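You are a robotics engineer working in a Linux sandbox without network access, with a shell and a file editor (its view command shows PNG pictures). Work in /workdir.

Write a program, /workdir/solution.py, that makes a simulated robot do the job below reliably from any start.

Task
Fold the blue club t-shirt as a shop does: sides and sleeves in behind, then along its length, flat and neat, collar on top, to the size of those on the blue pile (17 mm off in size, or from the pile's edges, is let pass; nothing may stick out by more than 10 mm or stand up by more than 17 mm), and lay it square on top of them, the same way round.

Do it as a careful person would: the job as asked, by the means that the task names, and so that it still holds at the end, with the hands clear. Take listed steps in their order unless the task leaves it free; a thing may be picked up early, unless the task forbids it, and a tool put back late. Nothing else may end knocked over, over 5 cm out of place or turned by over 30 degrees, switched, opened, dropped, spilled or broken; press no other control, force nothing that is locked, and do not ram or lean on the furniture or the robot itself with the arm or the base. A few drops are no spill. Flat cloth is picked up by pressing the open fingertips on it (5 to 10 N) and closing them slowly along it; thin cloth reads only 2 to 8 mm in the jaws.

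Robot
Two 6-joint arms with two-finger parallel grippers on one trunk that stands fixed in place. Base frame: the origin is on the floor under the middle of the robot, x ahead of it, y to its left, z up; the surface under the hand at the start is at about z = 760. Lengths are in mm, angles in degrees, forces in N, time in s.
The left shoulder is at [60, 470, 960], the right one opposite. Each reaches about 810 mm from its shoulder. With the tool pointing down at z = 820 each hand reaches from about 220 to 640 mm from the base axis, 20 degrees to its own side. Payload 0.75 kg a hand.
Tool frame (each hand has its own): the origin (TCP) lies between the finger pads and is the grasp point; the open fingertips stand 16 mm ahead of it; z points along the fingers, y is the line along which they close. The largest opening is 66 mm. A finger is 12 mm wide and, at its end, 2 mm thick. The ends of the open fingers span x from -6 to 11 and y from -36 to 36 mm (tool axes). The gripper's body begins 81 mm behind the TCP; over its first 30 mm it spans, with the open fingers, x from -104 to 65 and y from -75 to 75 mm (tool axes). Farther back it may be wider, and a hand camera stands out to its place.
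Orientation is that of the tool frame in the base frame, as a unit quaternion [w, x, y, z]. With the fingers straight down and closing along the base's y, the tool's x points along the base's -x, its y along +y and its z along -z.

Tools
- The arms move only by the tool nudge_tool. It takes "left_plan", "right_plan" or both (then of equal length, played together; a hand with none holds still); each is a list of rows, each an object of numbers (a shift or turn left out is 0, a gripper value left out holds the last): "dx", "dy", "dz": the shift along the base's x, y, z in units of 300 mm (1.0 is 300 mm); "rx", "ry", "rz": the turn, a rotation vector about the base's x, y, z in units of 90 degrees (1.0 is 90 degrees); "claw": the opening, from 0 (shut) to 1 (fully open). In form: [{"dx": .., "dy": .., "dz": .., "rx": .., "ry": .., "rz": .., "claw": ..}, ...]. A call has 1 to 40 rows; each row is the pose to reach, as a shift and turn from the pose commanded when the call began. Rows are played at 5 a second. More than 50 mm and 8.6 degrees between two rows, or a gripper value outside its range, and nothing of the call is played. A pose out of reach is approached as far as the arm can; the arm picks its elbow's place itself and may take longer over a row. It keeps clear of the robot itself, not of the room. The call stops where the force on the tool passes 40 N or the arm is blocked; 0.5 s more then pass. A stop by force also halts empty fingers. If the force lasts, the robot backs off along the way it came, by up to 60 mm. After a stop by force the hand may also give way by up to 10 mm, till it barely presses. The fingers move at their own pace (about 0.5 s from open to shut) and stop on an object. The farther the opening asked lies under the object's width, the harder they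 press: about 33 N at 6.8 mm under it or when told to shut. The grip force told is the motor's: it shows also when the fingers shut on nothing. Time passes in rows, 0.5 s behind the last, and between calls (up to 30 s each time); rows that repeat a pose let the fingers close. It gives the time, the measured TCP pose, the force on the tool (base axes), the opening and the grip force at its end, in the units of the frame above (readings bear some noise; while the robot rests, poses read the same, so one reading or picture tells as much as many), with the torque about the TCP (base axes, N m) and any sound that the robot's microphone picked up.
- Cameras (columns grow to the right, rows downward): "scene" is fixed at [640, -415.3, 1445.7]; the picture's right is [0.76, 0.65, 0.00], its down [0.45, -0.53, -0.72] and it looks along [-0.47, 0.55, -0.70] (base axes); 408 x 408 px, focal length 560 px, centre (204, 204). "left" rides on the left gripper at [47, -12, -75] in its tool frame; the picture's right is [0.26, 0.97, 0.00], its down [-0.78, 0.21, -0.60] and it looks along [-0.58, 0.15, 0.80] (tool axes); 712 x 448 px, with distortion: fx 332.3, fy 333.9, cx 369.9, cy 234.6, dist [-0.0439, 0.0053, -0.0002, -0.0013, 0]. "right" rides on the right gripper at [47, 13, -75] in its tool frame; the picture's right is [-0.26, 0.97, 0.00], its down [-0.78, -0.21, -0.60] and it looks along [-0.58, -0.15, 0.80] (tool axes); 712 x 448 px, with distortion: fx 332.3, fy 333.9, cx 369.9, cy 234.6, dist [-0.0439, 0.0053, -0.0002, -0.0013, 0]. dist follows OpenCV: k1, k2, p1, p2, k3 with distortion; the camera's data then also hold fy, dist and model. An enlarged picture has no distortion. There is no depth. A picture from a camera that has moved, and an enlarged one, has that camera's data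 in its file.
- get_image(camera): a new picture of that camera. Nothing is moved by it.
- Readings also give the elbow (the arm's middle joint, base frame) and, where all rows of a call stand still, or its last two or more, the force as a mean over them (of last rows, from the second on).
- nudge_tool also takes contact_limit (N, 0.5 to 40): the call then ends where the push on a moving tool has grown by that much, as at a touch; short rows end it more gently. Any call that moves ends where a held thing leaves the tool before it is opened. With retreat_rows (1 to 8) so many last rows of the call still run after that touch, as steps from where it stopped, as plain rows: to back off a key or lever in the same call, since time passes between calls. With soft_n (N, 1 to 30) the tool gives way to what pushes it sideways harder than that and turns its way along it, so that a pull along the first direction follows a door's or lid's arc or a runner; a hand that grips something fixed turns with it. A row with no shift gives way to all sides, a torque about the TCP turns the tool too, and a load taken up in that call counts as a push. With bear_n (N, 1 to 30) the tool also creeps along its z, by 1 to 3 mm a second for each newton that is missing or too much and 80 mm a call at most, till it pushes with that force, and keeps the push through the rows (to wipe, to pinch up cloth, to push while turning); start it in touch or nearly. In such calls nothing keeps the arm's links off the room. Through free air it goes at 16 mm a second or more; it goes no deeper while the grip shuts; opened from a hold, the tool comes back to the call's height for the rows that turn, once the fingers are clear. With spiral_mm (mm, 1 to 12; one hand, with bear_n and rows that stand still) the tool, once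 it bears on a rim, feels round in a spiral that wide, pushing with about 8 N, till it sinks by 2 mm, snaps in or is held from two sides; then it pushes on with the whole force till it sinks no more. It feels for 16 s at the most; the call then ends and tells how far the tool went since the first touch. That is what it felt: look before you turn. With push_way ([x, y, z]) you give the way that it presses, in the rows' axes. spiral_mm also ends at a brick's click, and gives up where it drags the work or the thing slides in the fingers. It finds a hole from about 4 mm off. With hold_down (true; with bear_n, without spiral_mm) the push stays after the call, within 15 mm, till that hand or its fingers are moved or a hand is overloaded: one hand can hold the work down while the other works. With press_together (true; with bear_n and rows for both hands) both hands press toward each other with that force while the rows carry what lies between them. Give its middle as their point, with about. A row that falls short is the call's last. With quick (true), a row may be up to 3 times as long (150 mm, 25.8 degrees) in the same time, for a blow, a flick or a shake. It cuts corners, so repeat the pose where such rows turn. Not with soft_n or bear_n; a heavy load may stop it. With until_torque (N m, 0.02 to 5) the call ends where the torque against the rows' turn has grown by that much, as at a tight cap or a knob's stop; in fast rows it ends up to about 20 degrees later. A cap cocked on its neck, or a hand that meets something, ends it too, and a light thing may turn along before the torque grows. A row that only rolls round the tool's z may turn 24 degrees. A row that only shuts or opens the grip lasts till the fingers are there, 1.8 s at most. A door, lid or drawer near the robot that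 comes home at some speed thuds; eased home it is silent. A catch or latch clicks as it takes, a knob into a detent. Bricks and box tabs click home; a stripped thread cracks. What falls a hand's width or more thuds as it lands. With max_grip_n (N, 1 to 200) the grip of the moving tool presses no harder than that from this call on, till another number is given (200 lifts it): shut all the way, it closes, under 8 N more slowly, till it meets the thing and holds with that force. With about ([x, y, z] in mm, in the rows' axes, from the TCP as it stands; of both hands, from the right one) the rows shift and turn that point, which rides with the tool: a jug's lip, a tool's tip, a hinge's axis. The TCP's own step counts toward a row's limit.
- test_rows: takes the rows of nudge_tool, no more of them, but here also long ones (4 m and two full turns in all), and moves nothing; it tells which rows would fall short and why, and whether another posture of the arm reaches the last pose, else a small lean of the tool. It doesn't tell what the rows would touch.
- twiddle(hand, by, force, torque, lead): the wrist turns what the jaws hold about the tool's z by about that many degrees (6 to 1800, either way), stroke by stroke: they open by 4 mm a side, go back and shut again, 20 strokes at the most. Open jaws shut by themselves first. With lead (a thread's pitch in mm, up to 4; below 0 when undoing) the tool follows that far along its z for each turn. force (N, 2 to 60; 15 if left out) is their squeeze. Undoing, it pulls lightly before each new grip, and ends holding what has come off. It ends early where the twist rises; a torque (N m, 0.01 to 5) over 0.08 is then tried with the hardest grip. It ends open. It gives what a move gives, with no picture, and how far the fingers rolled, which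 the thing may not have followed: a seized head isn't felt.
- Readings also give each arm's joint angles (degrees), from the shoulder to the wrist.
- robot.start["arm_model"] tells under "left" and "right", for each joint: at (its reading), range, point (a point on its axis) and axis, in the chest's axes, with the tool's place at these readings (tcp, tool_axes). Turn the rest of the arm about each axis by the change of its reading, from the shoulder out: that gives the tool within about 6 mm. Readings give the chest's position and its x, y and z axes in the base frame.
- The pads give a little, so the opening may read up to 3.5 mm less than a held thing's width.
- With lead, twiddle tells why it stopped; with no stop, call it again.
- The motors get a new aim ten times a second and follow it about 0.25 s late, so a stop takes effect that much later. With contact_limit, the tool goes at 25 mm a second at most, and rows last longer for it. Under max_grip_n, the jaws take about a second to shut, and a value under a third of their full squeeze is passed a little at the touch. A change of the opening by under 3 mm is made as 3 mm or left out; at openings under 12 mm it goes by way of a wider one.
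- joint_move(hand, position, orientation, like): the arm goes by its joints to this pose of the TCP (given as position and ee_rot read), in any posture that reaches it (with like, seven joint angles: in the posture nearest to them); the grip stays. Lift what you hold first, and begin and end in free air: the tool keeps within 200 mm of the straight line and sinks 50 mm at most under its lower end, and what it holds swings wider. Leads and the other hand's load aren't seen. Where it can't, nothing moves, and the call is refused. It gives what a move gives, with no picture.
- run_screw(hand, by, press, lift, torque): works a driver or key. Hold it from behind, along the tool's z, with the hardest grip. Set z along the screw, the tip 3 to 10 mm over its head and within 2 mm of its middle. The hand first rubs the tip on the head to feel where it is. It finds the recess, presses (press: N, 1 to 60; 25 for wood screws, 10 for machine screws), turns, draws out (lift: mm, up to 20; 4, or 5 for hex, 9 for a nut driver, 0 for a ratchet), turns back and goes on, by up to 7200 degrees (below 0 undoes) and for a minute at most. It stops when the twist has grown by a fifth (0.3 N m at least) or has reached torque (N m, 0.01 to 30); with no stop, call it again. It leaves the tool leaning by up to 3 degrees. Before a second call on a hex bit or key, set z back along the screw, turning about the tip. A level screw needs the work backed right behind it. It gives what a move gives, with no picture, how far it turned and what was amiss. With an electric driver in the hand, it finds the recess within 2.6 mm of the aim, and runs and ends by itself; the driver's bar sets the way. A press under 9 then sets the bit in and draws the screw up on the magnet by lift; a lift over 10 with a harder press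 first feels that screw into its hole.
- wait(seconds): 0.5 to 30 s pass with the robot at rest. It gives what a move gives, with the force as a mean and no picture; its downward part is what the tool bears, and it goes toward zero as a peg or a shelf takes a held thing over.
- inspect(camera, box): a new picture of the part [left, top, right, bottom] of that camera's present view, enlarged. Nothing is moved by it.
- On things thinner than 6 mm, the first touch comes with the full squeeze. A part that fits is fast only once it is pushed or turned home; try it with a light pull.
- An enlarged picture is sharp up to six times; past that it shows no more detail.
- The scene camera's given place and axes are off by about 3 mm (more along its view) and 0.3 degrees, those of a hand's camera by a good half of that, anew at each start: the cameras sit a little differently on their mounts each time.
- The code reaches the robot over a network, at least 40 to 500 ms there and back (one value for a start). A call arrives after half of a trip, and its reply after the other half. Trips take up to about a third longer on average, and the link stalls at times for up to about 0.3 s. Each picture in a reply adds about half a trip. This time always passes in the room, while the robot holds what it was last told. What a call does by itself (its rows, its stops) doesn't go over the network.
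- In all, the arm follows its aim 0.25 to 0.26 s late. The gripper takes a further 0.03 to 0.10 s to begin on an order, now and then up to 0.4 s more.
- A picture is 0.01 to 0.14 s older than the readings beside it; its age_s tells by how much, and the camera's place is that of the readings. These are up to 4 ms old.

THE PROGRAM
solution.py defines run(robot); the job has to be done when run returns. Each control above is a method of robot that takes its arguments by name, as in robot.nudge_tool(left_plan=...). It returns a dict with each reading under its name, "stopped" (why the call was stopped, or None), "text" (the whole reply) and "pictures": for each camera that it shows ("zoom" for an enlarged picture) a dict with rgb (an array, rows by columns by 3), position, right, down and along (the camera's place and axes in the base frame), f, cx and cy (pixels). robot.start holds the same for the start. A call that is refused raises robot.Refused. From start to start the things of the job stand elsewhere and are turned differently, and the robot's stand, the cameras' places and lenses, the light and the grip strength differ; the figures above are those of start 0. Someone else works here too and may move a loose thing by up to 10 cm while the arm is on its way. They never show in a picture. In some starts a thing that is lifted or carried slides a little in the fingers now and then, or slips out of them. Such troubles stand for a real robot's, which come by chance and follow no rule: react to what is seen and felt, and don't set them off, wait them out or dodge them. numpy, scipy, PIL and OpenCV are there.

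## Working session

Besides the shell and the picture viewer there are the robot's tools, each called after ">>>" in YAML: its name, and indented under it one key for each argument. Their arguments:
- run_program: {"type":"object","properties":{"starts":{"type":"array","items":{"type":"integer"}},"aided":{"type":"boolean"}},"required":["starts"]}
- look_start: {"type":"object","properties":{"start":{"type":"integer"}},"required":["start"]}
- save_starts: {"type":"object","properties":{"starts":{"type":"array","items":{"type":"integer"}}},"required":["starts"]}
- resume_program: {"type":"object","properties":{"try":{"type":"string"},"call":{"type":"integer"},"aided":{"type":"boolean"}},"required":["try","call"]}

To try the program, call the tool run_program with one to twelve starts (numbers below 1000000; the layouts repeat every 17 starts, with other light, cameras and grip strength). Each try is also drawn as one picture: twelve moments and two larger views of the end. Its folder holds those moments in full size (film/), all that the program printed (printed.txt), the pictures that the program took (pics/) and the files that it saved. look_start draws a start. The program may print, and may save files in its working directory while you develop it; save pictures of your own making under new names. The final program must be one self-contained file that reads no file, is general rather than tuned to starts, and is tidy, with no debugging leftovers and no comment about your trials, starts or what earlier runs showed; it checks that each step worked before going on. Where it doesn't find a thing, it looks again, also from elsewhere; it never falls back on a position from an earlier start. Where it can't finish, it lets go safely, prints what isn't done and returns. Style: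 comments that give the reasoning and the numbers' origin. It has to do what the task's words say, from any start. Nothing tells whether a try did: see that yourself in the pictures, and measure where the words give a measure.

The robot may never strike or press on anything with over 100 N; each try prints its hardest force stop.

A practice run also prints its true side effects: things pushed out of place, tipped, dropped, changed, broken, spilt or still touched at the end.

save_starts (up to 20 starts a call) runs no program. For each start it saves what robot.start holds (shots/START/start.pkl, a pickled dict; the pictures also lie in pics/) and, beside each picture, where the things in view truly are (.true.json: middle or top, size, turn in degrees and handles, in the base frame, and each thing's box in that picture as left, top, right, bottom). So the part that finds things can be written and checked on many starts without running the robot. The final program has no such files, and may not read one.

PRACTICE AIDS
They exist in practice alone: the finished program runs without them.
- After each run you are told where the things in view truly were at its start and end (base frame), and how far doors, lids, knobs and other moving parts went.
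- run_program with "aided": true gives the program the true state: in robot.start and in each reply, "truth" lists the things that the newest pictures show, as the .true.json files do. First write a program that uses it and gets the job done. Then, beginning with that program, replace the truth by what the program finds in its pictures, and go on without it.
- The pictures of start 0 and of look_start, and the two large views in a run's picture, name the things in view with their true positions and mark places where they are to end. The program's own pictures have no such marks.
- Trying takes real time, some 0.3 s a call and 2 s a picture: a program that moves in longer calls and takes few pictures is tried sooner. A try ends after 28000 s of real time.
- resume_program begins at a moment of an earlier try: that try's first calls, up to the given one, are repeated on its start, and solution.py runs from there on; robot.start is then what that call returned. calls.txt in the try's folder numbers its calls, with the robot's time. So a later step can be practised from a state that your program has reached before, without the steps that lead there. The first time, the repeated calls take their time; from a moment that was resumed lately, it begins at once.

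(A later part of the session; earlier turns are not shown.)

```bash
cd /workdir && sed -n 20,165p src/c_arm.py
```

```text
    """Fingers level on the table; the tool leans by `lean` degrees, its tips toward `facing`.

    The hand camera looks toward `facing` too, and the fingers close across it.
    """
    angles = np.stack(np.broadcast_arrays(facing, np.negative(lean)), -1)
    return Rotation.from_euler("ZY", angles, degrees=True).as_matrix() * (-1, 1, -1)


def tipped(axes, way, degrees):
    """Tool axes leaned so much, with the tips toward `way`."""
    turns = np.multiply.outer(np.radians(degrees), np.r_[-across(heading(way)), 0])
    return Rotation.from_rotvec(turns).as_matrix() @ axes


def gaps(left_tip, left_axes, right_tip, right_axes):
    """The gap between the hands for each pair from two stacks of tool axes, by the plane that parts them best."""
    left, right = (WAYS @ (tip[:, None] + axes @ HAND.T) for tip, axes in ((left_tip, left_axes), (right_tip, right_axes)))
    return (right.min(2) - left.max(2)[:, None]).max(2)


class Pose:
    """Where the fingertips truly are to be, with the tool's axes and the opening in mm."""

    def __init__(self, tip, axes, opening=None):
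        self.tip, self.axes, self.opening = np.array(tip, float), axes, opening

    def shifted(self, by, opening=None):
        return Pose(self.tip + by, self.axes, opening)

    def facing(self):
        """The way that a ridge of cloth between the jaws runs, in degrees."""
        return bearing(-across(self.axes[:2, 1]))

    def steps_to(self, other, step, turn):
        angle = np.degrees(norm(rotvec(other.axes @ self.axes.T)))
        return int(np.ceil(max(1, norm(other.tip - self.tip) / step, angle / turn)))

    def toward(self, other, share):
        turn = rot(rotvec(other.axes @ self.axes.T) * share)
        opening = other.opening
        if opening is not None and self.opening is not None:
            opening = self.opening + (opening - self.opening) * share
        return Pose(self.tip + (other.tip - self.tip) * share, turn @ self.axes, opening)


class Arm:
    """One arm's geometry, and the gap between its readings and the truth."""

    def __init__(self, name, start):
        self.name = name
        model = start["arm_model"][name]
        points = np.array(model["point"]) + start["chest position"]
        self.shoulder = points[1]
        self.upper, self.fore = norm(points[3] - points[1]), norm(points[5] - points[3])
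        self.hand = norm(np.array(model["tcp"]) + start["chest position"] - points[5])
        self.most_shoulder, self.most_bend = model["range"][1][1], model["range"][5][1]
        self.sightings = []
        self.moves = 0
        self.unsure = False                    # of the aim, after a move that has fallen short
        self.pile = None                       # the frame of the one thing that stands in the way
        self.read(start)
        self.aim = Pose(self.tcp, self.axes)   # the robot's aim, as a reading
        self.strain = np.zeros(3)              # where in its play each big joint rests
        self.offset = np.zeros(6)              # the usual gap from reading to aim, play apart
        self.rest = np.zeros(6)                # that gap after the last move

    def read(self, reply):
        w, x, y, z = reply[self.name + "_ee_rot"]
        self.tcp = np.array(reply[self.name + "_position"], float)
        self.axes = Rotation.from_quat([x, y, z, w]).as_matrix()
        self.opening = reply[self.name + "_grip_width"]
        self.joints = reply[self.name + "_joint angles"]

    def jacobian(self, tcp, axes):
        """How the tool moves and turns with each of the six joints, elbow up."""
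        wrist = tcp - axes[:, 2] * self.hand
        out = unit(wrist - self.shoulder)
        span = min(norm(wrist - self.shoulder), self.upper + self.fore - 0.1)
        pitch = unit([-out[1], out[0], 0.0])
        along = (self.upper ** 2 - self.fore ** 2 + span ** 2) / (2 * span)
        elbow = self.shoulder + out * along + np.cross(out, pitch) * np.sqrt(self.upper ** 2 - along ** 2)
        forearm = unit(wrist - elbow)
        bend = np.cross(forearm, axes[:, 2])
        bend = unit(bend * np.sign(bend @ pitch + 0.3 * norm(bend)) + 0.05 * pitch)
        points = np.array([self.shoulder, self.shoulder, elbow, wrist, wrist, wrist])
        directions = np.array([UP, pitch, pitch, forearm, bend, axes[:, 2]])
        return np.vstack([np.cross(directions, tcp - points).T, directions.T])

    def aims_for(self, readings, offset):
        """Aims that bring the tool to these readings: each joint is led on by its play."""
        aims, last = [], self.tcp - self.axes[:, 2] * self.hand
        for pose in readings:
            jacobian = self.jacobian(pose.tip, pose.axes)[:, :3]
            wrist = pose.tip - pose.axes[:, 2] * self.hand
            levers = jacobian[:3] + np.cross(jacobian[3:].T, wrist - pose.tip).T
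            turns = np.linalg.solve(levers.T @ levers + 10.0 ** 2 * np.eye(3), levers.T @ (wrist - last))
            moving = np.abs(turns) * np.linalg.norm(levers, axis=0) > 0.7
            self.strain = np.where(moving, PLAY * np.sign(turns), self.strain)
            lead = jacobian @ self.strain + offset
            aims.append(Pose(pose.tip + lead[:3], rot(lead[3:]) @ pose.axes, pose.opening))
            last = wrist
        return aims

    def likely_aim(self, stopped):
        """The robot's aim after a move that has ended early; a stop puts it back at the tool."""
        lead = (self.jacobian(self.tcp, self.axes)[:, :3] @ self.strain + self.offset) * (not stopped)
        return Pose(self.tcp + lead[:3], rot(lead[3:]) @ self.axes)

    def arrived(self, aim, offset, trust):
        """Learn from where a move has ended."""
        self.moves += 1
        self.aim = aim
        jacobian = self.jacobian(self.tcp, self.axes)
        gap = np.r_[aim.tip - self.tcp, rotvec(aim.axes @ self.axes.T)]
        self.offset = self.offset + trust * (gap - jacobian[:, :3] @ self.strain - self.offset)
        self.strain = np.clip(np.linalg.lstsq(jacobian, gap - offset, rcond=None)[0][:3], -PLAY, PLAY)
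        self.rest = gap - jacobian[:, :3] @ self.strain

    def carried(self, pose, shift):
        """The pose shifted a little by the big joints alone, so that the wrist's play stays out of it."""
        jacobian = self.jacobian(self.tcp, self.axes)[:, :3]
        levers = jacobian[:3] + np.cross(jacobian[3:].T, self.axes @ TIP).T
        turns = np.linalg.solve(levers.T @ levers + 30.0 ** 2 * np.eye(3), levers.T @ shift)
        return Pose(pose.tip + levers @ turns, rot(jacobian[3:] @ turns) @ pose.axes)

    def note(self, view):
        """Learn from a located picture how far the tool is from its reading."""
        turn = view.axes @ view.told_axes.T
        shift = view.place + turn @ (self.tcp - view.told_place) - self.tcp
        scale = np.array([2.0] * 3 + [0.012] * 3)   # how well a picture tells it (mm, radians)
        rows = self.jacobian(self.tcp, self.axes) / scale[:, None]
        self.sightings.append((self.tcp, self.moves, rows.T @ rows, rows.T @ (np.r_[shift, rotvec(turn)] / scale)))

    def error(self, tcp, axes):
        """Shift and turn from reading to truth, as joint offsets fitted to near and recent sightings."""
        if not self.sightings:
            return np.zeros(6)
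        places, moves, normals, sides = map(np.array, zip(*self.sightings[-40:]))
        weights = (0.5 + np.linalg.norm(places - tcp, axis=1) / 100 + 0.3 * np.minimum(self.moves - moves, 3)) ** -2
        offsets = np.linalg.solve(np.eye(6) / 0.04 ** 2 + np.tensordot(weights, normals, 1), weights @ sides)
        return self.jacobian(tcp, axes) @ offsets

    def truth_of(self, tcp, axes, opening=None):
        error = self.error(tcp, axes)
        axes = rot(error[3:]) @ axes
        return Pose(tcp + error[:3] + axes @ TIP, axes, opening)
```

```bash
cd /workdir && cat src/e_cloth.py
```

```text
# ---------------------------------------------------------------- handling cloth

# Hand poses (x, y, height, facing, lean) whose pictures together show the whole work place,
# and those that show the pile's side of the table.
OVER_SHIRT = {"left": (325, 195, 420, -60, 0), "right": (350, -445, 435, 105, -12)}
OVER_PILE = {"left": (290, 400, 420, -15, -4), "right": (374, -300, 400, 10, -8)}
LEAST_AREA = 18000.0   # mm2; even folded, the shirt covers more than twice that


def outlook(places, ahead=0.0):
    return {hand: Pose(at((x + ahead, y), height), tool_axes(facing, lean), JAWS)
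            for hand, (x, y, height, facing, lean) in places.items()}


def both(opening):
    return dict.fromkeys(HANDS, opening)


class Bench:
    """The table with the pile on it, and the plain moves of work with cloth."""

    def __init__(self, robot):
        self.rig = Rig(robot)
        self.edge = self.pile = self.sight = None
        self.loaded = False   # whether the shirt has been let go on the pile

    def look_round(self):
        """Map the table, and find its edge, the pile and the shirt."""
        rig, pictures = self.rig, self.rig.robot.start["pictures"]
        views = [View(pictures["scene"], "scene")] + [rig.view(hand, pictures[hand]) for hand in HANDS]
        for places in (OVER_PILE, OVER_SHIRT):
            rig.go(outlook(places))
            views += [rig.look(hand) for hand in HANDS]
        rig.map = TableMap(views)
        for hand, view in zip(HANDS, views[-2:]):
            rig.arms[hand].note(view)
        self.edge = table_edge(views)
        self.set_pile(find_pile(views[-4:]))
        if self.pile is None:
            self.see_pile()
        self.survey()

    def set_pile(self, frame):
        self.pile = frame
        for arm in self.rig.arms.values():
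            arm.pile = frame

    def look(self, hands):
        """Pictures from these hands; what they show of the cover for the first time extends the map."""
        views = [self.rig.look(hand) for hand in hands]
        for view in views:
            if view.located:
                self.rig.map.add(view, only_new=True)
        return views

    def see_pile(self):
        """Find the pile afresh from above: where it was last seen, or before the left arm; then to either side."""
        last, left = self.pile, self.rig.arms["left"]
        middle = np.array([self.edge + 230, 300.0]) if last is None else last.origin
        for aside in (0, 110, -110):
            views = []
            for turn in (40, -40):
                self.rig.go({"left": left.gaze(at(middle + (0, aside), PILE_TOP), turn, -15, 420)})
                views += self.look(["left"])
            dump_views('pile%d' % _LOG['calls'], views, pile=last and (last.origin, last.angle))  #D
            frame = find_loaded_pile(views, last) if self.loaded else find_pile(views)
            print('DBG pile', frame and pose_of(frame), pile_truth())  #D
            if frame is not None and (last is None or abs(wrap(frame.angle - last.angle)) < 45):
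                return self.set_pile(frame)
        raise Trouble("the pile is not in view")

    def survey(self, height=6.0):
        """Look from above at the shirt, whose widest part is so high; if little of it shows, from elsewhere too."""
        views = []
        for poses in (outlook(OVER_SHIRT, 0.9 * max(0.0, self.edge - 240)), outlook(OVER_PILE)):
            self.rig.go(poses)
            views += self.look(HANDS)
            self.sight = Sight(views, self.pile, height)
            if self.sight.area > LEAST_AREA:
                break

    def stances(self, grips, spin=0.0, most=MOST_TURN, height=0.0):
        """Poses for pinches (for each hand a spot, and the way that the ridge is to run) after which the
        wrists can still turn by `spin`; None if they are out of reach."""
        if any(spot is None for spot, _ in grips.values()):
            return None
        turns = (-MOST_TURN - min(spin, 0), most - max(spin, 0))
        return self.rig.stances({hand: (at(spot, height), ridge, turns) for hand, (spot, ridge) in grips.items()})

    def take(self, choose, openings, least=0.3, height=1.5):
        """Pinch the cloth at the poses that `choose` picks from the sight; a miss is followed by a fresh look."""
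        for miss in range(3):
            poses = choose()
            if poses is None:
                raise Trouble("the cloth is out of reach")
            if self.pinch(poses, openings, height - 2 * miss):
                if all(least < self.rig.arms[hand].opening < 22 for hand in poses):
                    return
                self.let_go(openings)
            self.survey(self.sight.height)
        raise Trouble("the fingers got no hold of the cloth")

    def pinch(self, poses, openings, height):
        """Shut the fingers on the table at these poses, unless a look from close by shows the shirt moved."""
        rig = self.rig
        rig.go({**outlook(OVER_PILE), **{hand: pose.shifted(UP * 75, JAWS) for hand, pose in poses.items()}})
        if not all([self.sight.agrees(rig.look(hand), self.pile, pose.tip) for hand, pose in poses.items()]):
            print('DBG moved')  #D
            return False
        rig.go({hand: pose.shifted(UP * (height + 26), openings[hand]) for hand, pose in poses.items()})
        for above in (20.0, 0.0):
            rig.settle({hand: pose.tip + UP * (height + above) for hand, pose in poses.items()}, tries=1)
        rig.grip(dict.fromkeys(poses, 0.0))
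        print('DBG pinch', {h: (rig.pose(h).tip - p.tip, rig.arms[h].opening, round(p.facing()), round(np.degrees(np.arccos(min(1, -p.axes[2, 2]))))) for h, p in poses.items()})  #D
        return True

    def check_hold(self, hands):
        for hand in hands:
            if self.rig.arms[hand].opening < 0.2:   # empty jaws read 0, two layers of cloth about 2
                raise Trouble("the cloth has slipped from the %s hand" % hand)

    def let_go(self, openings):
        self.rig.grip(openings)
        self.rig.go({hand: self.rig.pose(hand).shifted(UP * 90) for hand in openings})

    def park(self):
        """Take the hands up and clear of the work."""
        try:
            self.rig.go(outlook(OVER_PILE))
        except Trouble:
            for hand, pose in outlook(OVER_PILE).items():
                self.rig.swing(hand, pose)

    def put_down(self):
        """After a mishap: let go. If the shirt hangs, one hand first lowers it onto the free part of the table."""
        rig = self.rig
        hanging = [hand for hand in HANDS if 0.2 <= rig.arms[hand].opening < 22 and rig.pose(hand).tip[2] > TABLE_Z + 100]
        carrier = hanging[-1] if hanging else None
        with suppress(Trouble):
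            self.let_go({hand: 40.0 for hand in HANDS if hand != carrier})
            if carrier:
                rig.go({**outlook(OVER_PILE), carrier: rig.pose(carrier)})
                spot = (self.edge + 150, -100.0 if carrier == "left" else -220.0)
                rig.go(*({carrier: rig.arms[carrier].upright(at(spot, height))} for height in (380, 35)))
        if carrier:
            with suppress(Trouble):
                self.let_go({carrier: 40.0})

    def lay_line(self):
        """Hang the shirt from the right hand and lay it in a line to the right: its farthest corner comes to lie free."""
        rig, start, end = self.rig, np.array([self.edge + 150, 15.0]), np.array([self.edge + 170, -505.0])
        lifted = rig.pose("right").shifted(UP * 100)
        rig.go({"right": lifted}, {"right": Pose(at(start, 540), tool_axes(5))}, stay=3)
        self.check_hold(["right"])
        rig.go(*({"right": Pose(tip, tool_axes(5))} for tip in (at(start, 510), at(end + unit(start - end) * 60, 30), at(end, 18))))
        self.let_go({"right": 30.0})
        self.survey()


class Hold:
    """The shirt in both hands. Moves are given in a frame that goes with the shirt, and the wrists turn with it.

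    A place is (frame, d, n, height); each of the last three is one number, or one for each hand.
    """

    def __init__(self, bench, frame):
        self.bench, self.rig, self.angle = bench, bench.rig, frame.angle
        poses = [self.rig.pose(hand) for hand in HANDS]
        self.d, self.n = frame.local([pose.tip for pose in poses]).T
        self.axes = [pose.axes for pose in poses]
        straights = [bearing(pose.tip - self.rig.arms[hand].shoulder) for hand, pose in zip(HANDS, poses)]
        self.facings = [straight + wrap(pose.facing() - straight) for straight, pose in zip(straights, poses)]

    def grips(self, frame, *place):
        """For each hand: the hand's name, its arm, where its fingertips are, and its turn."""
        for hand, facing, d, n, height in zip(HANDS, self.facings, *(np.broadcast_to(value, 2) for value in place)):
            arm, tip = self.rig.arms[hand], at(frame((d, n)), height)
            turn = facing + wrap(frame.angle - self.angle) - bearing(tip - arm.shoulder)
            yield hand, arm, tip, np.clip(turn, -MOST_TURN, MOST_TURN)

    def poses(self, *place):
        return {hand: arm.upright(tip, None, turn) for hand, arm, tip, turn in self.grips(*place)}

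    def cupped(self, frame, d, n, height, share):
        """Poses in which the hands lean as they did at the pinch; by `share` of it they cup what hangs from them."""
        slack, yaw, roll, tilt = np.array([20, 15, 25, 20]) * share
        poses = {}
        for (hand, _, tip, _), axes, side in zip(self.grips(frame, d, n + (slack / 2, -slack / 2), height), self.axes, (1, -1)):
            axes = rot(UP * np.radians(wrap(frame.angle - self.angle) + side * yaw)) @ axes
            poses[hand] = Pose(tip, tipped(tipped(axes, frame.angle + 90 * side, roll), frame.angle + 180, tilt))
        return poses

    def move(self, *places, **options):
        self.rig.go(*(self.poses(*place) for place in places), linked=True, **options)
        self.bench.check_hold(HANDS)

    def lower(self, *places, step=18.0):
        """The same, slowly, and ending just at the last place with the fingertips level if they can be."""
        last = self.rig.stances({hand: (tip, bearing(tip - arm.shoulder) + turn, np.clip((turn - 30, turn + 30), -MOST_TURN, MOST_TURN))
                                 for hand, arm, tip, turn in self.grips(*places[-1])}) or self.poses(*places[-1])
        self.rig.go(*(self.poses(*place) for place in places[:-1]), last, linked=True, step=step)
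        self.rig.settle({hand: pose.tip for hand, pose in last.items()}, 2.5, 1)
        print('DBG lowered', {h: (self.rig.pose(h).tip - p.tip, self.rig.arms[h].opening, round(p.facing()), round(np.degrees(np.arccos(min(1, -p.axes[2, 2]))))) for h, p in last.items()})  #D
        self.bench.check_hold(HANDS)
```

```bash
cd /workdir && cat src/f_fold.py
```

```text
# ---------------------------------------------------------------- spreading and folding

HALF_WIDTH = 92.0
PACKET_LENGTH = 222.0
HEM_PINCH, SHOULDER = np.array([12.0, 149.0]), np.array([361.0, 158.0])
DOWN_SLEEVE = unit(SLEEVE_TIP - SHIRT[4])
SHOULDER_BITE = 60.0
HEM_GAP = 40.0
LAST_ROUND = 3000.0


class Folder(Bench):
    """Spreads the shirt and folds it on the table."""

    lines = 0   # how often it has been laid in a line

    def late(self):
        return self.rig.clock > LAST_ROUND

    def left_bound(self):
        """The y up to which the shirt and the left hand may go without touching the pile."""
        return min(self.pile(PILE_OUTLINE)[:, 1].min() - 55, 60.0)

    def line_out(self, pick):
        """Lay the shirt in a line to the right, from the first tip that `pick` names and the right hand reaches."""
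        def choose():
            return next(filter(None, (self.stances({"right": (spot, bearing(out))}) for spot, out in pick())), None)

        self.take(choose, {"right": 42.0})
        self.lay_line()
        self.lines += 1
        snapshot(self, 'line', state=False)  #D

    def line_ends(self):
        return self.stances({hand: (spot, bearing(out)) for hand, (spot, out) in zip(HANDS, self.sight.ends())})

    def diagonal(self):
        """A shirt that was laid by both sleeves has its hem flat and far: the poses that take the hem's
        left corner, or the side as near to it as the arm reaches, and the right sleeve. Else None."""
        lie = Lie(self.sight, cut(SHIRT, (200, 0), (1, 0)))
        print('DBG T', round(lie.misfit, 1), round(lie.frame.angle))  #D
        if lie.misfit > 4.5 or abs(wrap(lie.frame.angle - 180)) > 30:
            return None
        tip, out = self.sight.tip(heading(-110))
        spots = (lie.frame((d, -HEM_PINCH[1] + 4)) for d in np.arange(HEM_PINCH[0], 150, 8))
        return next(filter(None, (self.stances({"left": (spot, -40), "right": (tip, bearing(out))}, 40) for spot in spots)), None)

    def open_out(self, choose):
        """Take the shirt by two far tips and lay it toward the robot: a sleeve comes to lie flat on the far side."""
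        self.take(choose, both(36.0))
        left, right = (self.rig.pose(hand).tip[:2] for hand in HANDS)
        lying, laid = Frame(left, bearing(right - left)), Frame((max(self.edge + 20, 270.0), self.left_bound()), -90)
        hold = Hold(self, lying)
        d = hold.d
        hold.move((lying, d, 0, 70), (laid, d, 365, 370), stay=3)
        hold.move((laid, d, 365, 345), (laid, d, 30, 32), (laid, d, 0, 20), step=30)
        self.let_go(both(30.0))
        self.survey()
        snapshot(self, 'open')  #D

    def hem_spot(self, frame, side, radius):
        """Where to pinch the hem's corner on this side; None if it isn't within `radius` of its place."""
        corner = np.array([0, SHIRT_SIDE])
        found = self.sight.corner(frame(corner * (1, side)), unit((-1, side)) @ frame.axes, radius)
        return None if found is None else found + ((HEM_PINCH - corner) * (1, side)) @ frame.axes

    def far_side(self):
        """The lie of a far side that is flat, with its hem on the left, and the poses that take it; else None."""
        lie, side = flat_side(self.sight) or (None, 0)
        if side == 1 and abs(wrap(lie.frame.angle + 90)) < 75:
            frame = lie.frame
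            poses = self.stances({"left": (self.hem_spot(frame, 1, 120), frame.angle),
                                  "right": (frame(SHOULDER + DOWN_SLEEVE * SHOULDER_BITE / 2), frame.angle + bearing(DOWN_SLEEVE) - 90)}, wrap(-90 - frame.angle))
            return poses and (lie, poses)
        return None

    def turn_over(self):
        """Hang the shirt by the hem's corner and the shoulder of its far side and lay it toward the robot.

        If it comes to lie on its face, that side is folded over at once, and True is returned.
        """
        lies = []

        def choose():
            lie, poses = self.far_side() or (None, None)
            lies.append(lie)
            return poses

        openings = {"left": 34.0, "right": SHOULDER_BITE}
        self.take(choose, openings)
        lying, fold = lies[-1].frame, lies[-1].front
        laid = Frame((max(self.edge + 117, 390.0), 5.0) if fold else (max(self.edge + 140, 400.0), min(self.left_bound(), 40.0)), -90)
        hold = Hold(self, lying)
        d = HEM_PINCH[0] + np.array([0, min(SHOULDER[0] - HEM_PINCH[0] + 3, np.ptp(hold.d) + 40)])
        print('DBG side hold', hold.d, hold.n, d)  #D
        middle = Frame((lying((0, SHIRT_SIDE)) + laid((0, 215))) / 2, -90 + wrap(lying.angle + 90) / 2)
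        drop = np.array([0, 24])
        hold.move((lying, hold.d, hold.n - drop, 60), (middle, d, 0, 250 + drop), (laid, d, (215, 270), 405 + drop), stay=3)
        lay = (laid, d, (215, 270), 385 + drop), (laid, d, 185, 288 + drop), (laid, d, -70, 65 + drop)
        if fold:
            hold.move(*lay, (laid, d, (-122, -140), (40, 55)), step=25)
            hold.lower(*((laid, d, n, height) for n, height in (((-92, -88), (42, 62)), ((-68, -35), (32, 50)), ((-54, 0), (20, 34)), ((-50, -4), (10, 13)))))
            dbg_hang(self, 'over', at(laid((200, 0)), 30), 240)  #D
        else:
            hold.move(*lay, (laid, d, -135 - drop, 20), step=25)
        self.let_go(openings)
        self.survey()
        snapshot(self, 'turn')  #D
        return fold

    def near_fold(self, frame):
        """How far from the shirt's middle the near fold lies, at the hem and at the sleeve's tip, and how crooked it is."""
        ds = np.arange(20.0, 380, 10)
        widths = np.array([self.sight.reach(frame((d, -HALF_WIDTH)), -frame.axes[1], 45) + HALF_WIDTH for d in ds])
        line = np.polyfit(ds, widths, 1)
        return np.polyval(line, (HEM_PINCH[0], SLEEVE_TIP[0])), np.abs(widths - np.polyval(line, ds)).max()

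    def half_folded(self):
        """The lie of the shirt on its face with a neat near fold; None if it lies otherwise."""
        lie = Lie(self.sight, cut(SHIRT, (0, -70), (0, -1)))
        widths, crooked = self.near_fold(lie.frame)
        print('DBG half', round(lie.misfit, 1), lie.front, lie.frame.origin, round(lie.frame.angle), widths, round(crooked))  #D
        neat = lie.misfit < 4.3 and np.abs(widths - (82, 88)).max() < 20 and crooked < 12
        return lie if neat and not lie.front else None

    def loose_tips(self):
        """The tip that stands off from the line last held, as hanging from that one unrolls the rest; then others."""
        sight = self.sight
        (left, _), (right, _) = sight.ends()
        way = across(unit(left - right))
        off = (sight.points - left) @ way
        return [sight.tip(way * np.sign(off.max() + off.min()))] + self.right_tips()

    def right_tips(self):
        return [self.sight.tip(heading(way), 18) for way in (-90, -135, 180)]

    def sleeve_tips(self):
        """The tip of a sleeve that lies flat, if there is one."""
        lie, side = flat_side(self.sight) or (None, 0)
        return [(lie.frame((SLEEVE_TIP - (3, 14)) * (1, side)), np.array([0, side]) @ lie.frame.axes)] if lie else []

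    def take_off(self):
        """Lay the shirt from the pile on the table again, by what hangs down onto the table or else by its middle."""
        spots = iter(self.pile([(40, -40), (-30, -40), (0, 20)]))

        def choose():
            spot = next(spots)
            return self.stances({"right": (spot, bearing(spot - self.rig.arms["right"].shoulder[:2]))}, height=PILE_TOP)

        if self.sight.area > LEAST_AREA / 2:
            self.line_out(self.right_tips)
        else:
            self.take(choose, {"right": 42.0}, height=4.0)
            self.lay_line()
        self.loaded = False
        snapshot(self, 'off', state=False)  #D
        self.see_pile()
        self.survey()

    def open_up(self):
        """From any heap: lay it in a line, in another from that line's free end, and then flat by both ends."""
        if self.loaded or self.sight.area < LEAST_AREA:
            self.take_off()
        if self.sleeve_tips():
            self.line_out(lambda: self.sleeve_tips() + self.right_tips())
        else:
            self.line_out(self.loose_tips if self.lines else self.right_tips)
            self.line_out(lambda: self.sight.ends())
        self.open_out(self.line_ends)

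    def fold_near(self):
        """Work the shirt on, by what lies flat of it, till it lies face down with its near side folded in."""
        for _ in range(7):
            if self.late():
                break
            if self.far_side():
                if self.turn_over() and self.half_folded():
                    return
            elif self.diagonal():
                self.open_out(self.diagonal)
            else:
                self.open_up()
        raise Trouble("the shirt has not come to lie flat")

    def fold_far(self):
        """Roll the far side over, low, by the hem's corner and the sleeve's tip, till the strip is as wide as the pile."""
        frames = []

        def choose():
            lie = self.half_folded()
            if lie is None:
                raise Trouble("the near fold has come undone")
            frame = lie.frame
            frames.append(frame)
            tip = self.sight.corner(frame(SLEEVE_TIP), unit((0.2, 1)) @ frame.axes, 32)
            return self.stances({"left": (self.hem_spot(frame, 1, 32), frame.angle),
                                 "right": (None if tip is None else tip + (-5, -8) @ frame.axes, frame.angle)})

        self.take(choose, both(32.0))
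        frame = frames[-1]
        hold = Hold(self, frame)
        d, fold = hold.d + (-1, 4), np.array([162, 170]) - self.near_fold(frame)[0] + (14, 19)
        print('DBG far', 'hold', hold.d, hold.n, 'fold', fold)  #D
        flap = hold.n - fold
        hold.lower(*((frame, d, fold + flap * share, height) for share, height in
                     ((0.9, (20, 30)), (0.45, (36, 65)), (0, (42, 78)), (-0.55, (32, 58)), (-1, (10, 19)))))
        self.let_go(both(32.0))
        self.survey(8.0)
        snapshot(self, 'strip')  #D

    def sides(self, frame, ds):
        """The n of the folded shirt's two sides at each d: the right one, then the left one."""
        return np.array([[side * (self.sight.reach(frame((d, side * 85)), frame.axes[1] * side, 50) + 85) for side in (-1, 1)] for d in ds])

    def end(self, frame, d, way, ns):
        """The d of the folded shirt's end near `d` at each n; `way` is 1 toward the collar, else -1."""
        return np.array([d + way * self.sight.reach(frame((d, n)), frame.axes[0] * way, 55) for n in ns])

    def centred(self, frame, ds):
        """The frame moved onto the line midway between the sides."""
        slope, offset = np.polyfit(ds, self.sides(frame, ds).mean(1), 1)
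        return Frame(frame((0, offset)), frame.angle + np.degrees(slope))

    def strip(self):
        """The frame of the shirt with both sides folded in, from the middle of its hem; its collar is on the right."""
        frame = Lie(self.sight, between(86, -86), whole=True).frame
        frame = frame if abs(wrap(frame.angle + 90)) < 90 else Frame(frame((SHIRT_LENGTH - 10, 0)), frame.angle + 180)
        ds = np.arange(20, 381, 20)
        frame = self.centred(frame, ds)
        sides, ns = self.sides(frame, ds), np.arange(-60, 61, 10)
        print('DBG strip', frame.origin, round(frame.angle), 'widths', np.ptp(sides, axis=1)[::3], 'hem', self.end(frame, 0, -1, ns)[::3], 'collar', self.end(frame, 410, 1, np.arange(-75, 76, 15)))  #D
        if np.abs(sides).max() > 103 or np.abs(sides[ds > 200]).min() < 70:
            raise Trouble("the sides are not folded in straight")
        return frame

    def fold_hem(self):
        """Lift the hem, draw the strip toward the middle of the table by it, and lay the hem on the shoulders."""
        frames = []

        def choose():
            frame = self.strip()
            frames.append(frame)
            ns = self.sides(frame, (15, 25, 35)).mean(0) + (14, -14)
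            return self.stances({hand: (frame((d + 12, n)), frame.angle + 90) for hand, d, n in zip(HANDS, self.end(frame, 0, -1, ns), ns)})

        self.take(choose, both(34.0), 1.2)
        lying, ns, ds = frames[-1], np.arange(-75.0, 76, 5), np.arange(320.0, 385, 4)
        ends = self.end(lying, 410, 1, ns)
        shoulders, top = np.vstack([np.c_[ends, ns]] + [np.c_[ds, side] for side in self.sides(lying, ds).T]), ends.mean()
        hold = Hold(self, lying)
        # The pinch that lies farther in has less cloth below it; both must pull alike, or the strip swerves.
        n, ahead = hold.n + (-2, 2), hold.d - hold.d.mean()
        # The packet is to lie as far to the right as the left hand can bring the hem.
        reach = lying([(top - HEM_GAP - by, n[0]) for by in range(300)]) - self.rig.arms["left"].shoulder[:2]
        drawn = np.argmax((np.linalg.norm(reach, axis=1) < 718) & (reach[:, 1] > -675))
        laid = Frame(lying((-drawn, 0)), lying.angle)
        print('DBG hem', 'hold', hold.d, hold.n, 'laid', laid.origin, laid.angle, 'top', top)  #D
        hold.move((lying, hold.d, n, 45), (lying, ahead - 25, n, 120), (laid, 92 + 0.7 * ahead, n, 190 - 0.7 * ahead), step=22, stay=1)
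        hold.move(*((laid, d, n, height - 0.7 * ahead) for d, height in ((125, 178), (200, 150), (280, 110))), step=22)
        views = self.look(HANDS)
        dump_views('hemmid', views, laid=(laid.origin, laid.angle), edge=self.edge, shoulders=shoulders)  #D
        laid, _ = follow(laid, shoulders, views, 5.0, np.mgrid[-45:46:1.5, -45:46:3].reshape(2, -1).T)
        land = top - HEM_GAP - ahead / 2
        hold.lower((laid, land - 25, n, 60), (laid, land, n, 22), step=22)
        self.let_go(both(34.0))
        self.survey(8.0)
        snapshot(self, 'packet')  #D

    def packet(self):
        """The frame of the folded shirt, from the middle of its fold toward the collar, and its length."""
        box = mirrored([(0, 90), (PACKET_LENGTH - 10, 90)])
        frame = Lie(self.sight, box, whole=True).frame
        frame = Frame(frame(box.mean(0)), -90 + wrap(2 * (frame.angle + 90)) / 2)
        ds, ns = np.arange(-80, 71, 10), np.arange(-60, 61, 10)
        frame = self.centred(frame, ds)
        fold, collar, sides = self.end(frame, -110, -1, ns), self.end(frame, 110, 1, ns), self.sides(frame, ds)
        print('DBG packet', frame.origin, round(frame.angle), 'width', np.ptp(sides, axis=1)[::3], 'fold', fold[::3], 'collar', collar)  #D
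        length = collar.max() - fold.mean()
        if not 215 < length < 246 or np.abs(sides).max() > 105:
            raise Trouble("the folded shirt is not of the pile's size")
        return Frame(frame((fold.mean(), 0)), frame.angle), length
```

```bash
cd /workdir && cat src/g_pile.py src/h_stack.py; cat src/dbg.py; cat exp.py
```

```text
# ---------------------------------------------------------------- the pile

SHARPEST = 0.24   # degrees a millimetre: two fingertips steer the pile round a radius of 240 mm


def pushed(poses, face, length, turn):
    """Where piles (rows of x, y, angle) get by an arc; `face` is the push's way from the collar's, in degrees."""
    way = np.radians(poses[..., 2] + face + turn / 2)
    return poses + np.stack(np.broadcast_arrays(length * np.cos(way), length * np.sin(way), turn), -1)


def points_of(poses, points):
    """Points of the pile for each of many poses: an array of poses by points by x and y."""
    cos, sin = (f(np.radians(poses[:, 2:])) for f in (np.cos, np.sin))
    d, n = np.asarray(points, float).T
    return np.stack([poses[:, :1] + d * cos - n * sin, poses[:, 1:2] + d * sin + n * cos], -1)


def pose_of(frame):
    return np.r_[frame.origin, wrap(frame.angle)]


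class Mover(Folder):
    """Slides the pile to where both hands reach it, and back."""

    home = None   # the pile's x, y and angle before the first push

    def push(self, face, length, turn):
        """Push the pile along an arc with both open fingertips, low on one of its sides."""
        rig, start = self.rig, pose_of(self.pile)
        half = (PILE_WIDTH if face % 180 else PILE_LENGTH) / 2 + 8

        def place(share, gap):
            pile = pushed(start, face, length * share, turn * share)
            return pile[:2] - heading(pile[2] + face) * (half + gap), pile[2] + face

        # Pushing toward its own shoulder the hand goes backward, as the wrist can't roll that far.
        turns = [wrap(way - bearing(spot - rig.arms["left"].shoulder[:2])) for spot, way in (place(share, 0) for share in (0, 0.5, 1))]
        backward = np.abs(turns).max() > 125
        # The tips must meet the lower shirt, or the upper one slides on it. Pushing outward, the soft arm sags.
        lowest = max(3.0, 5 + 5 * heading(turns[1])[0])

        def behind(share, gap, height):
            spot, way = place(share, gap)
            return {"left": Pose(at(spot, height), tool_axes(way + 180 * backward, -20 if backward else 20), JAWS)}

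        def low():
            """The height for the hand's present tilt, after a look at the cover."""
            located = rig.look("left").located
            print('DBG low', located, rig.pose("left").tip, round(lowest, 1), round(33 * rig.pose("left").axes[2, 1], 1))  #D
            return lowest + JAWS / 2 * abs(rig.pose("left").axes[2, 1])

        done = 0.0
        self.set_pile(None)   # it is no obstacle now
        with suppress(Trouble):   # if the push is stopped, the next look at the pile tells how far it has got
            rig.go(behind(0, 35, 120), behind(0, 35, 55))
            low()
            rig.go(behind(0, 35, 24), step=12)
            height = low()
            rig.settle({"left": behind(0, 28, height + 1)["left"].tip}, 2, 1)
            for part in np.array_split(np.linspace(0, 1, 2 + int(length / 20)), 1 + int(length / 80)):
                rig.go(*(behind(share, 0, height) for share in part), step=8, fine=True)
                height, done = low(), part[-1]
        end = pushed(start, face, length * done, turn * done)
        print('DBG pushed', face, length, turn, end, 'done', done)  #D
        self.set_pile(Frame(end[:2], end[2]))
        back = np.r_[-heading(end[2] + face), 0.0]
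        rig.go(*({"left": rig.pose("left").shifted(back * away + UP * up)} for away, up in ((22, 8), (35, 120))))
        self.see_pile()

    def next_push(self, miss, right_bound, faces):
        """The first of the one or two pushes that leave the least `miss` (mm, for rows of poses). The pile is
        kept on the table, left of `right_bound`, and no farther out than it stood, where other things lie."""
        box = mirrored([(-111, 92), (111, 92)])
        farthest = points_of(self.home[None], box)[..., 0].max() + 10

        def trespass(poses):
            x, y = points_of(poses, box).T
            return 5 * np.max([self.edge + 8 - x.min(0), x.max(0) - farthest, right_bound - y.min(0), 0 * x[0]], 0)

        legs = np.array([(face, length, length * SHARPEST * steer) for face in faces
                         for length in np.arange(0, 310, 10.0) for steer in np.linspace(-1, 1, 9 if length else 1)])
        effort = 0.02 * legs[:, 1] + 0.05 * np.abs(legs[:, 2]) + 9 * (legs[:, 1] > 0)
        first = pushed(pose_of(self.pile), *legs.T)
        costs = np.where(legs[:, 1] > 0, effort + trespass(first), np.inf)
        for i in np.flatnonzero(legs[:, 1] > 0):
            ends = pushed(first[i], *legs.T)
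            costs[i] += np.min(effort + miss(ends) + trespass(ends))
        return legs[np.argmin(costs)]

    def fetch_pile(self):
        """Bring the pile within the right hand's reach, about square to the robot and clear of the shirt."""
        shoulder, shirt = self.rig.arms["right"].shoulder[:2], self.sight.points[:, 1].max()

        def miss(poses, slack=0.0):
            far = 0.8 * (np.linalg.norm(points_of(poses, [(112, -80)])[:, 0] - shoulder, axis=1) - 740)
            near = 255 - points_of(poses, mirrored([(-140, 78)]))[..., 0].min(1)
            askew = 2 * (np.abs(wrap(poses[:, 2] - 3)) - 5)
            return np.maximum(np.array([far, near, askew]) - slack, 0).sum(0)

        self.see_pile()
        if self.home is None:
            self.home = pose_of(self.pile)
        for pushes in range(6):
            if miss(pose_of(self.pile)[None], 26.0)[0] <= 0:
                return
            if pushes < 5:
                self.push(*self.next_push(miss, shirt + 30, SIDES))
        raise Trouble("the pile could not be brought within reach")

    def bring_home(self):
        """Slide the pile back to where it stood; it is not pushed at its collar, where the shirt would ruck up."""
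        def miss(poses):
            return np.linalg.norm(poses[:, :2] - self.home[:2], axis=1) + 1.2 * np.abs(wrap(poses[:, 2] - self.home[2]))

        for pushes in range(7):
            if self.home is None or miss(pose_of(self.pile)[None])[0] <= 26 + 2 * pushes:
                return
            if pushes < 6:
                try:
                    self.push(*self.next_push(miss, -100.0, (0, 90, 270)))
                except Trouble:
                    self.park()
                    self.see_pile()
        raise Trouble("the pile could not be slid back")

# ---------------------------------------------------------------- onto the pile

# The pile's shirts reach so far from their middle toward the collar, the left, the fold and the right (mm).
PILE_REACH = np.array([114.0, 94.0, 114.0, 94.0])
SHIRT_THICKNESS = PILE_TOP / 2
# A picture that shows none of what is sought may also end in an empty array or a fit that fails.
MISHAPS = (Trouble, ValueError, IndexError, cv2.error)


class Stacker(Mover):
    """Lays the folded shirt on the pile, and checks it there."""

    def stack(self):
        """Hang the packet by the corners of its fold and lay it on the pile, toward the robot, with the collar trailing."""
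        packets = []

        def choose():
            frame, length = self.packet()
            packets.append((frame, length))
            ns = self.sides(frame, (25, 35, 45)).mean(0) + (18, -18)
            ds = [np.median(self.end(frame, 0, -1, n * np.linspace(0.55, 1, 7))) + 17 for n in ns]
            print('DBG spots', ns, np.array(ds))  #D
            return self.stances({hand: (frame((d, n)), frame.angle + 90) for hand, d, n in zip(HANDS, ds, ns)},
                                wrap(self.pile.angle + 180 - frame.angle) + 35, 90)

        def carry(*places, **options):
            self.rig.go(*(hold.cupped(frame, d, n, height, cup) for frame, d, height, cup in places), linked=True, **options)
            self.check_hold(HANDS)

        self.packet()
        self.fetch_pile()
        self.survey(8.0)
        snapshot(self, 'ready')  #D
        self.take(choose, both(46.0), 1.0, 1.0)
        lying, length = packets[-1]
        hold = Hold(self, lying)
        # The pinch that lies farther in has less cloth below it: that hand stays lower, and nearer the collar.
        n, ahead, free = hold.n + (-2, 2), hold.d - hold.d.mean(), length - 8
        print('DBG flip hold', hold.d, hold.n, 'length', length)  #D
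        # The frame of the landing: from the fingertips' last place, away from the collar.
        laid = Frame(self.pile((35 - length / 2, 0)), self.pile.angle + 180)
        middle = Frame((lying((0.3 * free, 0)) + laid((-free, 0))) / 2, lying.angle + wrap(laid.angle - lying.angle) / 2)
        high = PILE_TOP + free + 20 - ahead
        carry((lying, hold.d, 45, 0), (lying, 0.17 * free + 0.7 * ahead, 0.6 * free - 0.7 * ahead, 0), (lying, 0.28 * free, 0.9 * free - ahead, 0),
              (lying, 0.3 * free, high, 0), (middle, 0, high, 1), (laid, 5 - free, high - 4, 1), step=22, stay=2)
        dbg_hang(self, 'hang')  #D
        way = [(laid, (free + 10) * (on - 1) - ahead * on, PILE_TOP + (free - ahead) * up + 14, cup)
               for on, up, cup in ((0.15, 0.89, 1), (0.38, 0.72, 1), (0.62, 0.48, 1), (0.85, 0.2, 0.5), (1.0, 0.0, 0))]
        carry(*way, step=18)
        self.rig.settle({hand: pose.tip for hand, pose in hold.cupped(*way[-1][:2], n, *way[-1][2:]).items()}, 2.5, 1)
        print('DBG landed', {h: (self.pile.local(self.rig.pose(h).tip), self.rig.pose(h).tip[2] - 802, self.rig.pose(h).axes[:, 2], round(self.rig.pose(h).facing())) for h in HANDS})  #D
        dbg_hang(self, 'landed', at(self.pile((-60, 0)), 60), 150)  #D
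        self.loaded = True
        self.rig.grip(both(16.0))
        self.rig.go(*({hand: self.rig.pose(hand).shifted(np.r_[laid.axes[0] * out, up], 30.0) for hand in HANDS}
                      for out, up in ((6, 16), (14, 32), (20, 90))), step=14, fine=True)

    def examine(self):
        """The shirt on the pile, seen twice from above and from both sides."""
        rig, pile, left = self.rig, self.pile, self.rig.arms["left"]
        park, views = outlook(OVER_PILE)["right"], []
        for turn in (-125, 0):
            rig.go({"left": left.gaze(at(pile.origin, PILE_TOP + 25), turn, -26, 400), "right": park})
            views += self.look(["left"])
        low = at((self.edge + 130, min(pile.origin[1] - 300, -60)), 40)
        low = Pose(low, tool_axes(bearing(pile.origin - low[:2]), 38), JAWS)
        rig.go({"left": Pose(at(pile((0, 270)), 230), tool_axes(pile.angle - 100, 15), JAWS), "right": low.shifted(UP * 150, JAWS)})
        views += self.look(HANDS)
        rig.go({"right": low})
        views += self.look(["right"])
        rig.go({"right": low.shifted(UP * 150, JAWS)}, {"right": park})
        exam_report(self, views)  #D
        return Stacked(views, pile)

    def nudge(self, way, along, start, end):
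        """Push the shirt on the pile in by one edge, from `start` to `end`; `way` points out of that edge."""
        rig, pile, out = self.rig, self.pile, heading(way)
        straight = bearing(pile(out * end) - rig.arms["left"].shoulder[:2])
        facing = straight + wrap(2 * (pile.angle + way - straight)) / 2

        def beside(far, above=0.0):
            return {"left": Pose(at(pile(out * (far + 7) + across(out) * along), PILE_TOP + 4 + above), tool_axes(facing), 56.0)}

        end -= 15   # the cloth gives by that much before it slides
        rig.go(beside(start + 18, 85))
        rig.look("left")
        rig.go(beside(start + 16))
        rig.settle({"left": beside(start + 10)["left"].tip}, 1.5, 1)
        rig.go(beside(end), step=8, fine=True)
        rig.settle({"left": beside(end)["left"].tip}, 1.5, 1)
        print('DBG nudged', way, along, start, end, pile.local(rig.pose("left").tip), rig.pose("left").tip[2] - 760)  #D
        rig.go(beside(end + 14, 4), beside(start + 10, 85), fine=True)

    def square_up(self):
        """Check the shirt on the pile against the task's measures; where it lies off the middle, push it there."""
        # The pictures are good to some millimetres, which are kept in hand till time gets short.
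        margin = 4.0 if self.rig.clock < 0.6 * LAST_ROUND else 0.0
        for nudges in range(3):
            seen = self.examine()
            if seen.askew is None or abs(seen.askew) > 20:
                raise Trouble("the shirt's print does not lie as the pile's does")
            if seen.height > SHIRT_THICKNESS + 21 - margin:
                raise Trouble("the shirt stands up by %.0f mm" % (seen.height - SHIRT_THICKNESS))
            over = seen.reach - PILE_REACH
            # How far each side is to go in. The collar can't be pushed: it would ruck up.
            shifts = np.maximum((over - np.roll(over, 2)) / 2, over - 6) * (0, 1, 1, 1)
            side = np.argmax(shifts)
            if nudges == 2 or shifts[side] < 5:
                break
            way = SIDES[side]
            self.nudge(way, np.clip(seen.farthest(way), -55, 55) * (way != 180), seen.reach[side], seen.reach[side] - shifts[side])
        sizes = over[:2] + over[2:]
        if max(sizes.max(), over.max() + 1) > 19 - margin or min(sizes.min(), over.min()) < 1.5 * margin - 16:
            raise Trouble("the shirt's edges are off the pile's by %s mm" % over)
        if seen.tags.max() > 12 - margin or abs(seen.askew) > 12 - margin:
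            raise Trouble("the shirt does not lie neat and square")

    def recover(self):
        """After a mishap: let go, take the hands away, and see where things are."""
        self.put_down()
        self.park()
        if not self.loaded:
            with suppress(Trouble):
                self.see_pile()
        self.survey()
        snapshot(self, 'trouble', state=False)  #D

    def work(self):
        """Do the steps in turn. Each begins by checking that the shirt lies as it needs it, so a step that has
        failed is tried once more; after that the shirt is spread again."""
        steps = (self.open_up, self.fold_near, self.fold_far, self.fold_hem, self.stack, self.square_up)
        step, failed, upset = 0, None, False
        step = getattr(self, 'first', 0)  #D
        while step < len(steps):
            try:
                if upset:
                    self.recover()
                upset = False
                steps[step]()
                step += 1
            except MISHAPS as mishap:
                print("%s: %s" % (steps[step].__name__.replace("_", " "), mishap))
                dbg_trouble(mishap)  #D
                upset = True
                if step >= 2 and failed != step:
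                    failed = step
                elif self.late():
                    raise
                else:
                    step, failed = int(step >= 2), None


def run(robot):
    job = Stacker(robot)
    try:
        job.look_round()
        job.work()
    except MISHAPS as mishap:
        print("Not done: the shirt does not lie folded on the pile as asked (%s)." % mishap)
        job.put_down()
    try:
        job.bring_home()
    except MISHAPS as mishap:
        print("Not done: the pile is not back in its place (%s)." % mishap)
    with suppress(Trouble):
        job.park()

import pickle, time, os
np.set_printoptions(precision=1, suppress=True, linewidth=160)
_LOG = dict(n=0, t0=time.time(), truth=None, clock=0)
class Spy:
    def __init__(s, robot):
        s._r = robot; s.start = robot.start; s.Refused = robot.Refused; s.calls = 0
        _LOG['truth'] = robot.start.get('truth')
    def __getattr__(s, name):
        fn = getattr(s._r, name)
        def call(**kw):
            t = time.time(); r = fn(**kw); s.calls += 1; _LOG['calls'] = _LOG.get('calls', 0) + 1
            if r.get('truth'): _LOG['truth'] = r['truth'] + [t for t in _LOG['truth'] or [] if t['name'] not in [u['name'] for u in r['truth']]]
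            if 'left_position' in r:
                _LOG['clock'] = r['clock']
                hs = [h for h in HANDS if h + '_plan' in kw] or HANDS
                extra = [l for l in r['text'].split('\n') if not l.startswith(('left_', 'right_', 'chest', 'clock', 'left joints', 'right joints'))]
                opts = {k: v for k, v in kw.items() if not k.endswith('_plan')}
                print(f"   #{_LOG['calls']} t={r['clock']} real={time.time()-t:.0f} n={len(kw.get(hs[0]+'_plan', []))} {opts or ''}",
                      *[f"{h[0]}:{r[h+'_position']} w={r[h+'_grip_width']} F={r[h+'_ft_force']}" for h in hs], ' | '.join(extra)[:260], *([r[h+'_joint angles'] for h in hs] if 'out of reach' in r['text'] else []))
            return r
        return call
def shirt_truth():
    for t in _LOG['truth'] or []:
        if t['name'].startswith('blue'): return t
def save_state(name, obj):
    pickle.dump((obj, _LOG.get('calls', 0)), open(name + '.pkl', 'wb'))
def save_top(name, views, marks=(), height=0.0):
    im, _ = top_view(views, height)
    im = np.ascontiguousarray(im[..., ::-1])
    for k, p in enumerate(marks):
        c = tuple(np.int32(np.round(to_cells(p))))
        cv2.circle(im, c, 3, [(0,255,0),(0,255,255),(255,0,255),(255,255,0),(255,255,255)][k % 5], -1)
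    im = np.ascontiguousarray(im[::-1, ::-1])
    for y in range(-700, 700, 100): cv2.putText(im, str(y), (int(999 - (y + 810) / CELL) - 12, 515), 0, 0.35, (255, 255, 255), 1)
    for x in range(200, 900, 100): cv2.putText(im, str(x), (200, int(519 - (x - 150) / CELL) + 4), 0, 0.35, (255, 255, 255), 1)
    cv2.imwrite(name + '.png', im[40:, 195:930])

def dump_rig(rig, name='state', **extra):
    d = dict(sum=rig.map.sum, weight=rig.map.weight, model=_LOG['model'], calls=_LOG.get('calls', 0), extra=extra,
             arms={h: dict(a.__dict__, aim=a.aim.__dict__) for h, a in rig.arms.items()})
    pickle.dump(d, open(name + '.pkl', 'wb')); print('state', name, 'after call', d['calls'])
def new_rig(robot, path=None):
    robot = Spy(robot)
    if path is None:
        _LOG['model'] = {k: robot.start[k] for k in ('arm_model', 'chest position')}
        return Rig(robot)
    d = pickle.load(open(path, 'rb'))
    _LOG['model'] = d['model']; _LOG['calls'] = d['calls']
    st = dict(robot.start)
    if 'left_position' not in st: st = dict(robot.wait(seconds=0.5))
    st.update(d['model']); robot.start = st
    rig = Rig(robot)
    rig.map = TableMap.__new__(TableMap); rig.map.sum, rig.map.weight = d['sum'], d['weight']
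    for h, a in d['arms'].items():
        if isinstance(a, dict): rig.arms[h].__dict__.update(a); rig.arms[h].aim = Pose(**a['aim'])
        else: rig.arms[h].sightings, rig.arms[h].moves, rig.arms[h].aim = a[0], a[1], Pose(*a[2])
    rig.extra = d['extra']
    return rig
def dump_views(name, views, **extra):
    pickle.dump(([v.__dict__ for v in views], _LOG['truth'], extra), open(name + '.views', 'wb'))
def start_no():
    import re
    m = re.search(r'start(\d+)', os.getcwd()); return int(m.group(1)) if m else -1
import builtins
_F = open('log.txt', 'a', buffering=1) if os.path.basename(os.getcwd()) != 'workdir' else None
def print(*a, **k): builtins.print(*a, **k, file=_F)
LAST_ROUND=560
_late=Stacker.square_up
def square_up(self):
    global LAST_ROUND
    LAST_ROUND=5000
    try: _late(self)
    finally: LAST_ROUND=560
Stacker.square_up=square_up
_run=run
def run(robot):
    _LOG['model']={k:robot.start[k] for k in ('arm_model','chest position')}
    home=Stacker.bring_home
    def bh(self): home(self); self.look(['left']); shirt_report(self,'home')
    Stacker.bring_home=bh
    _run(Spy(robot))
```

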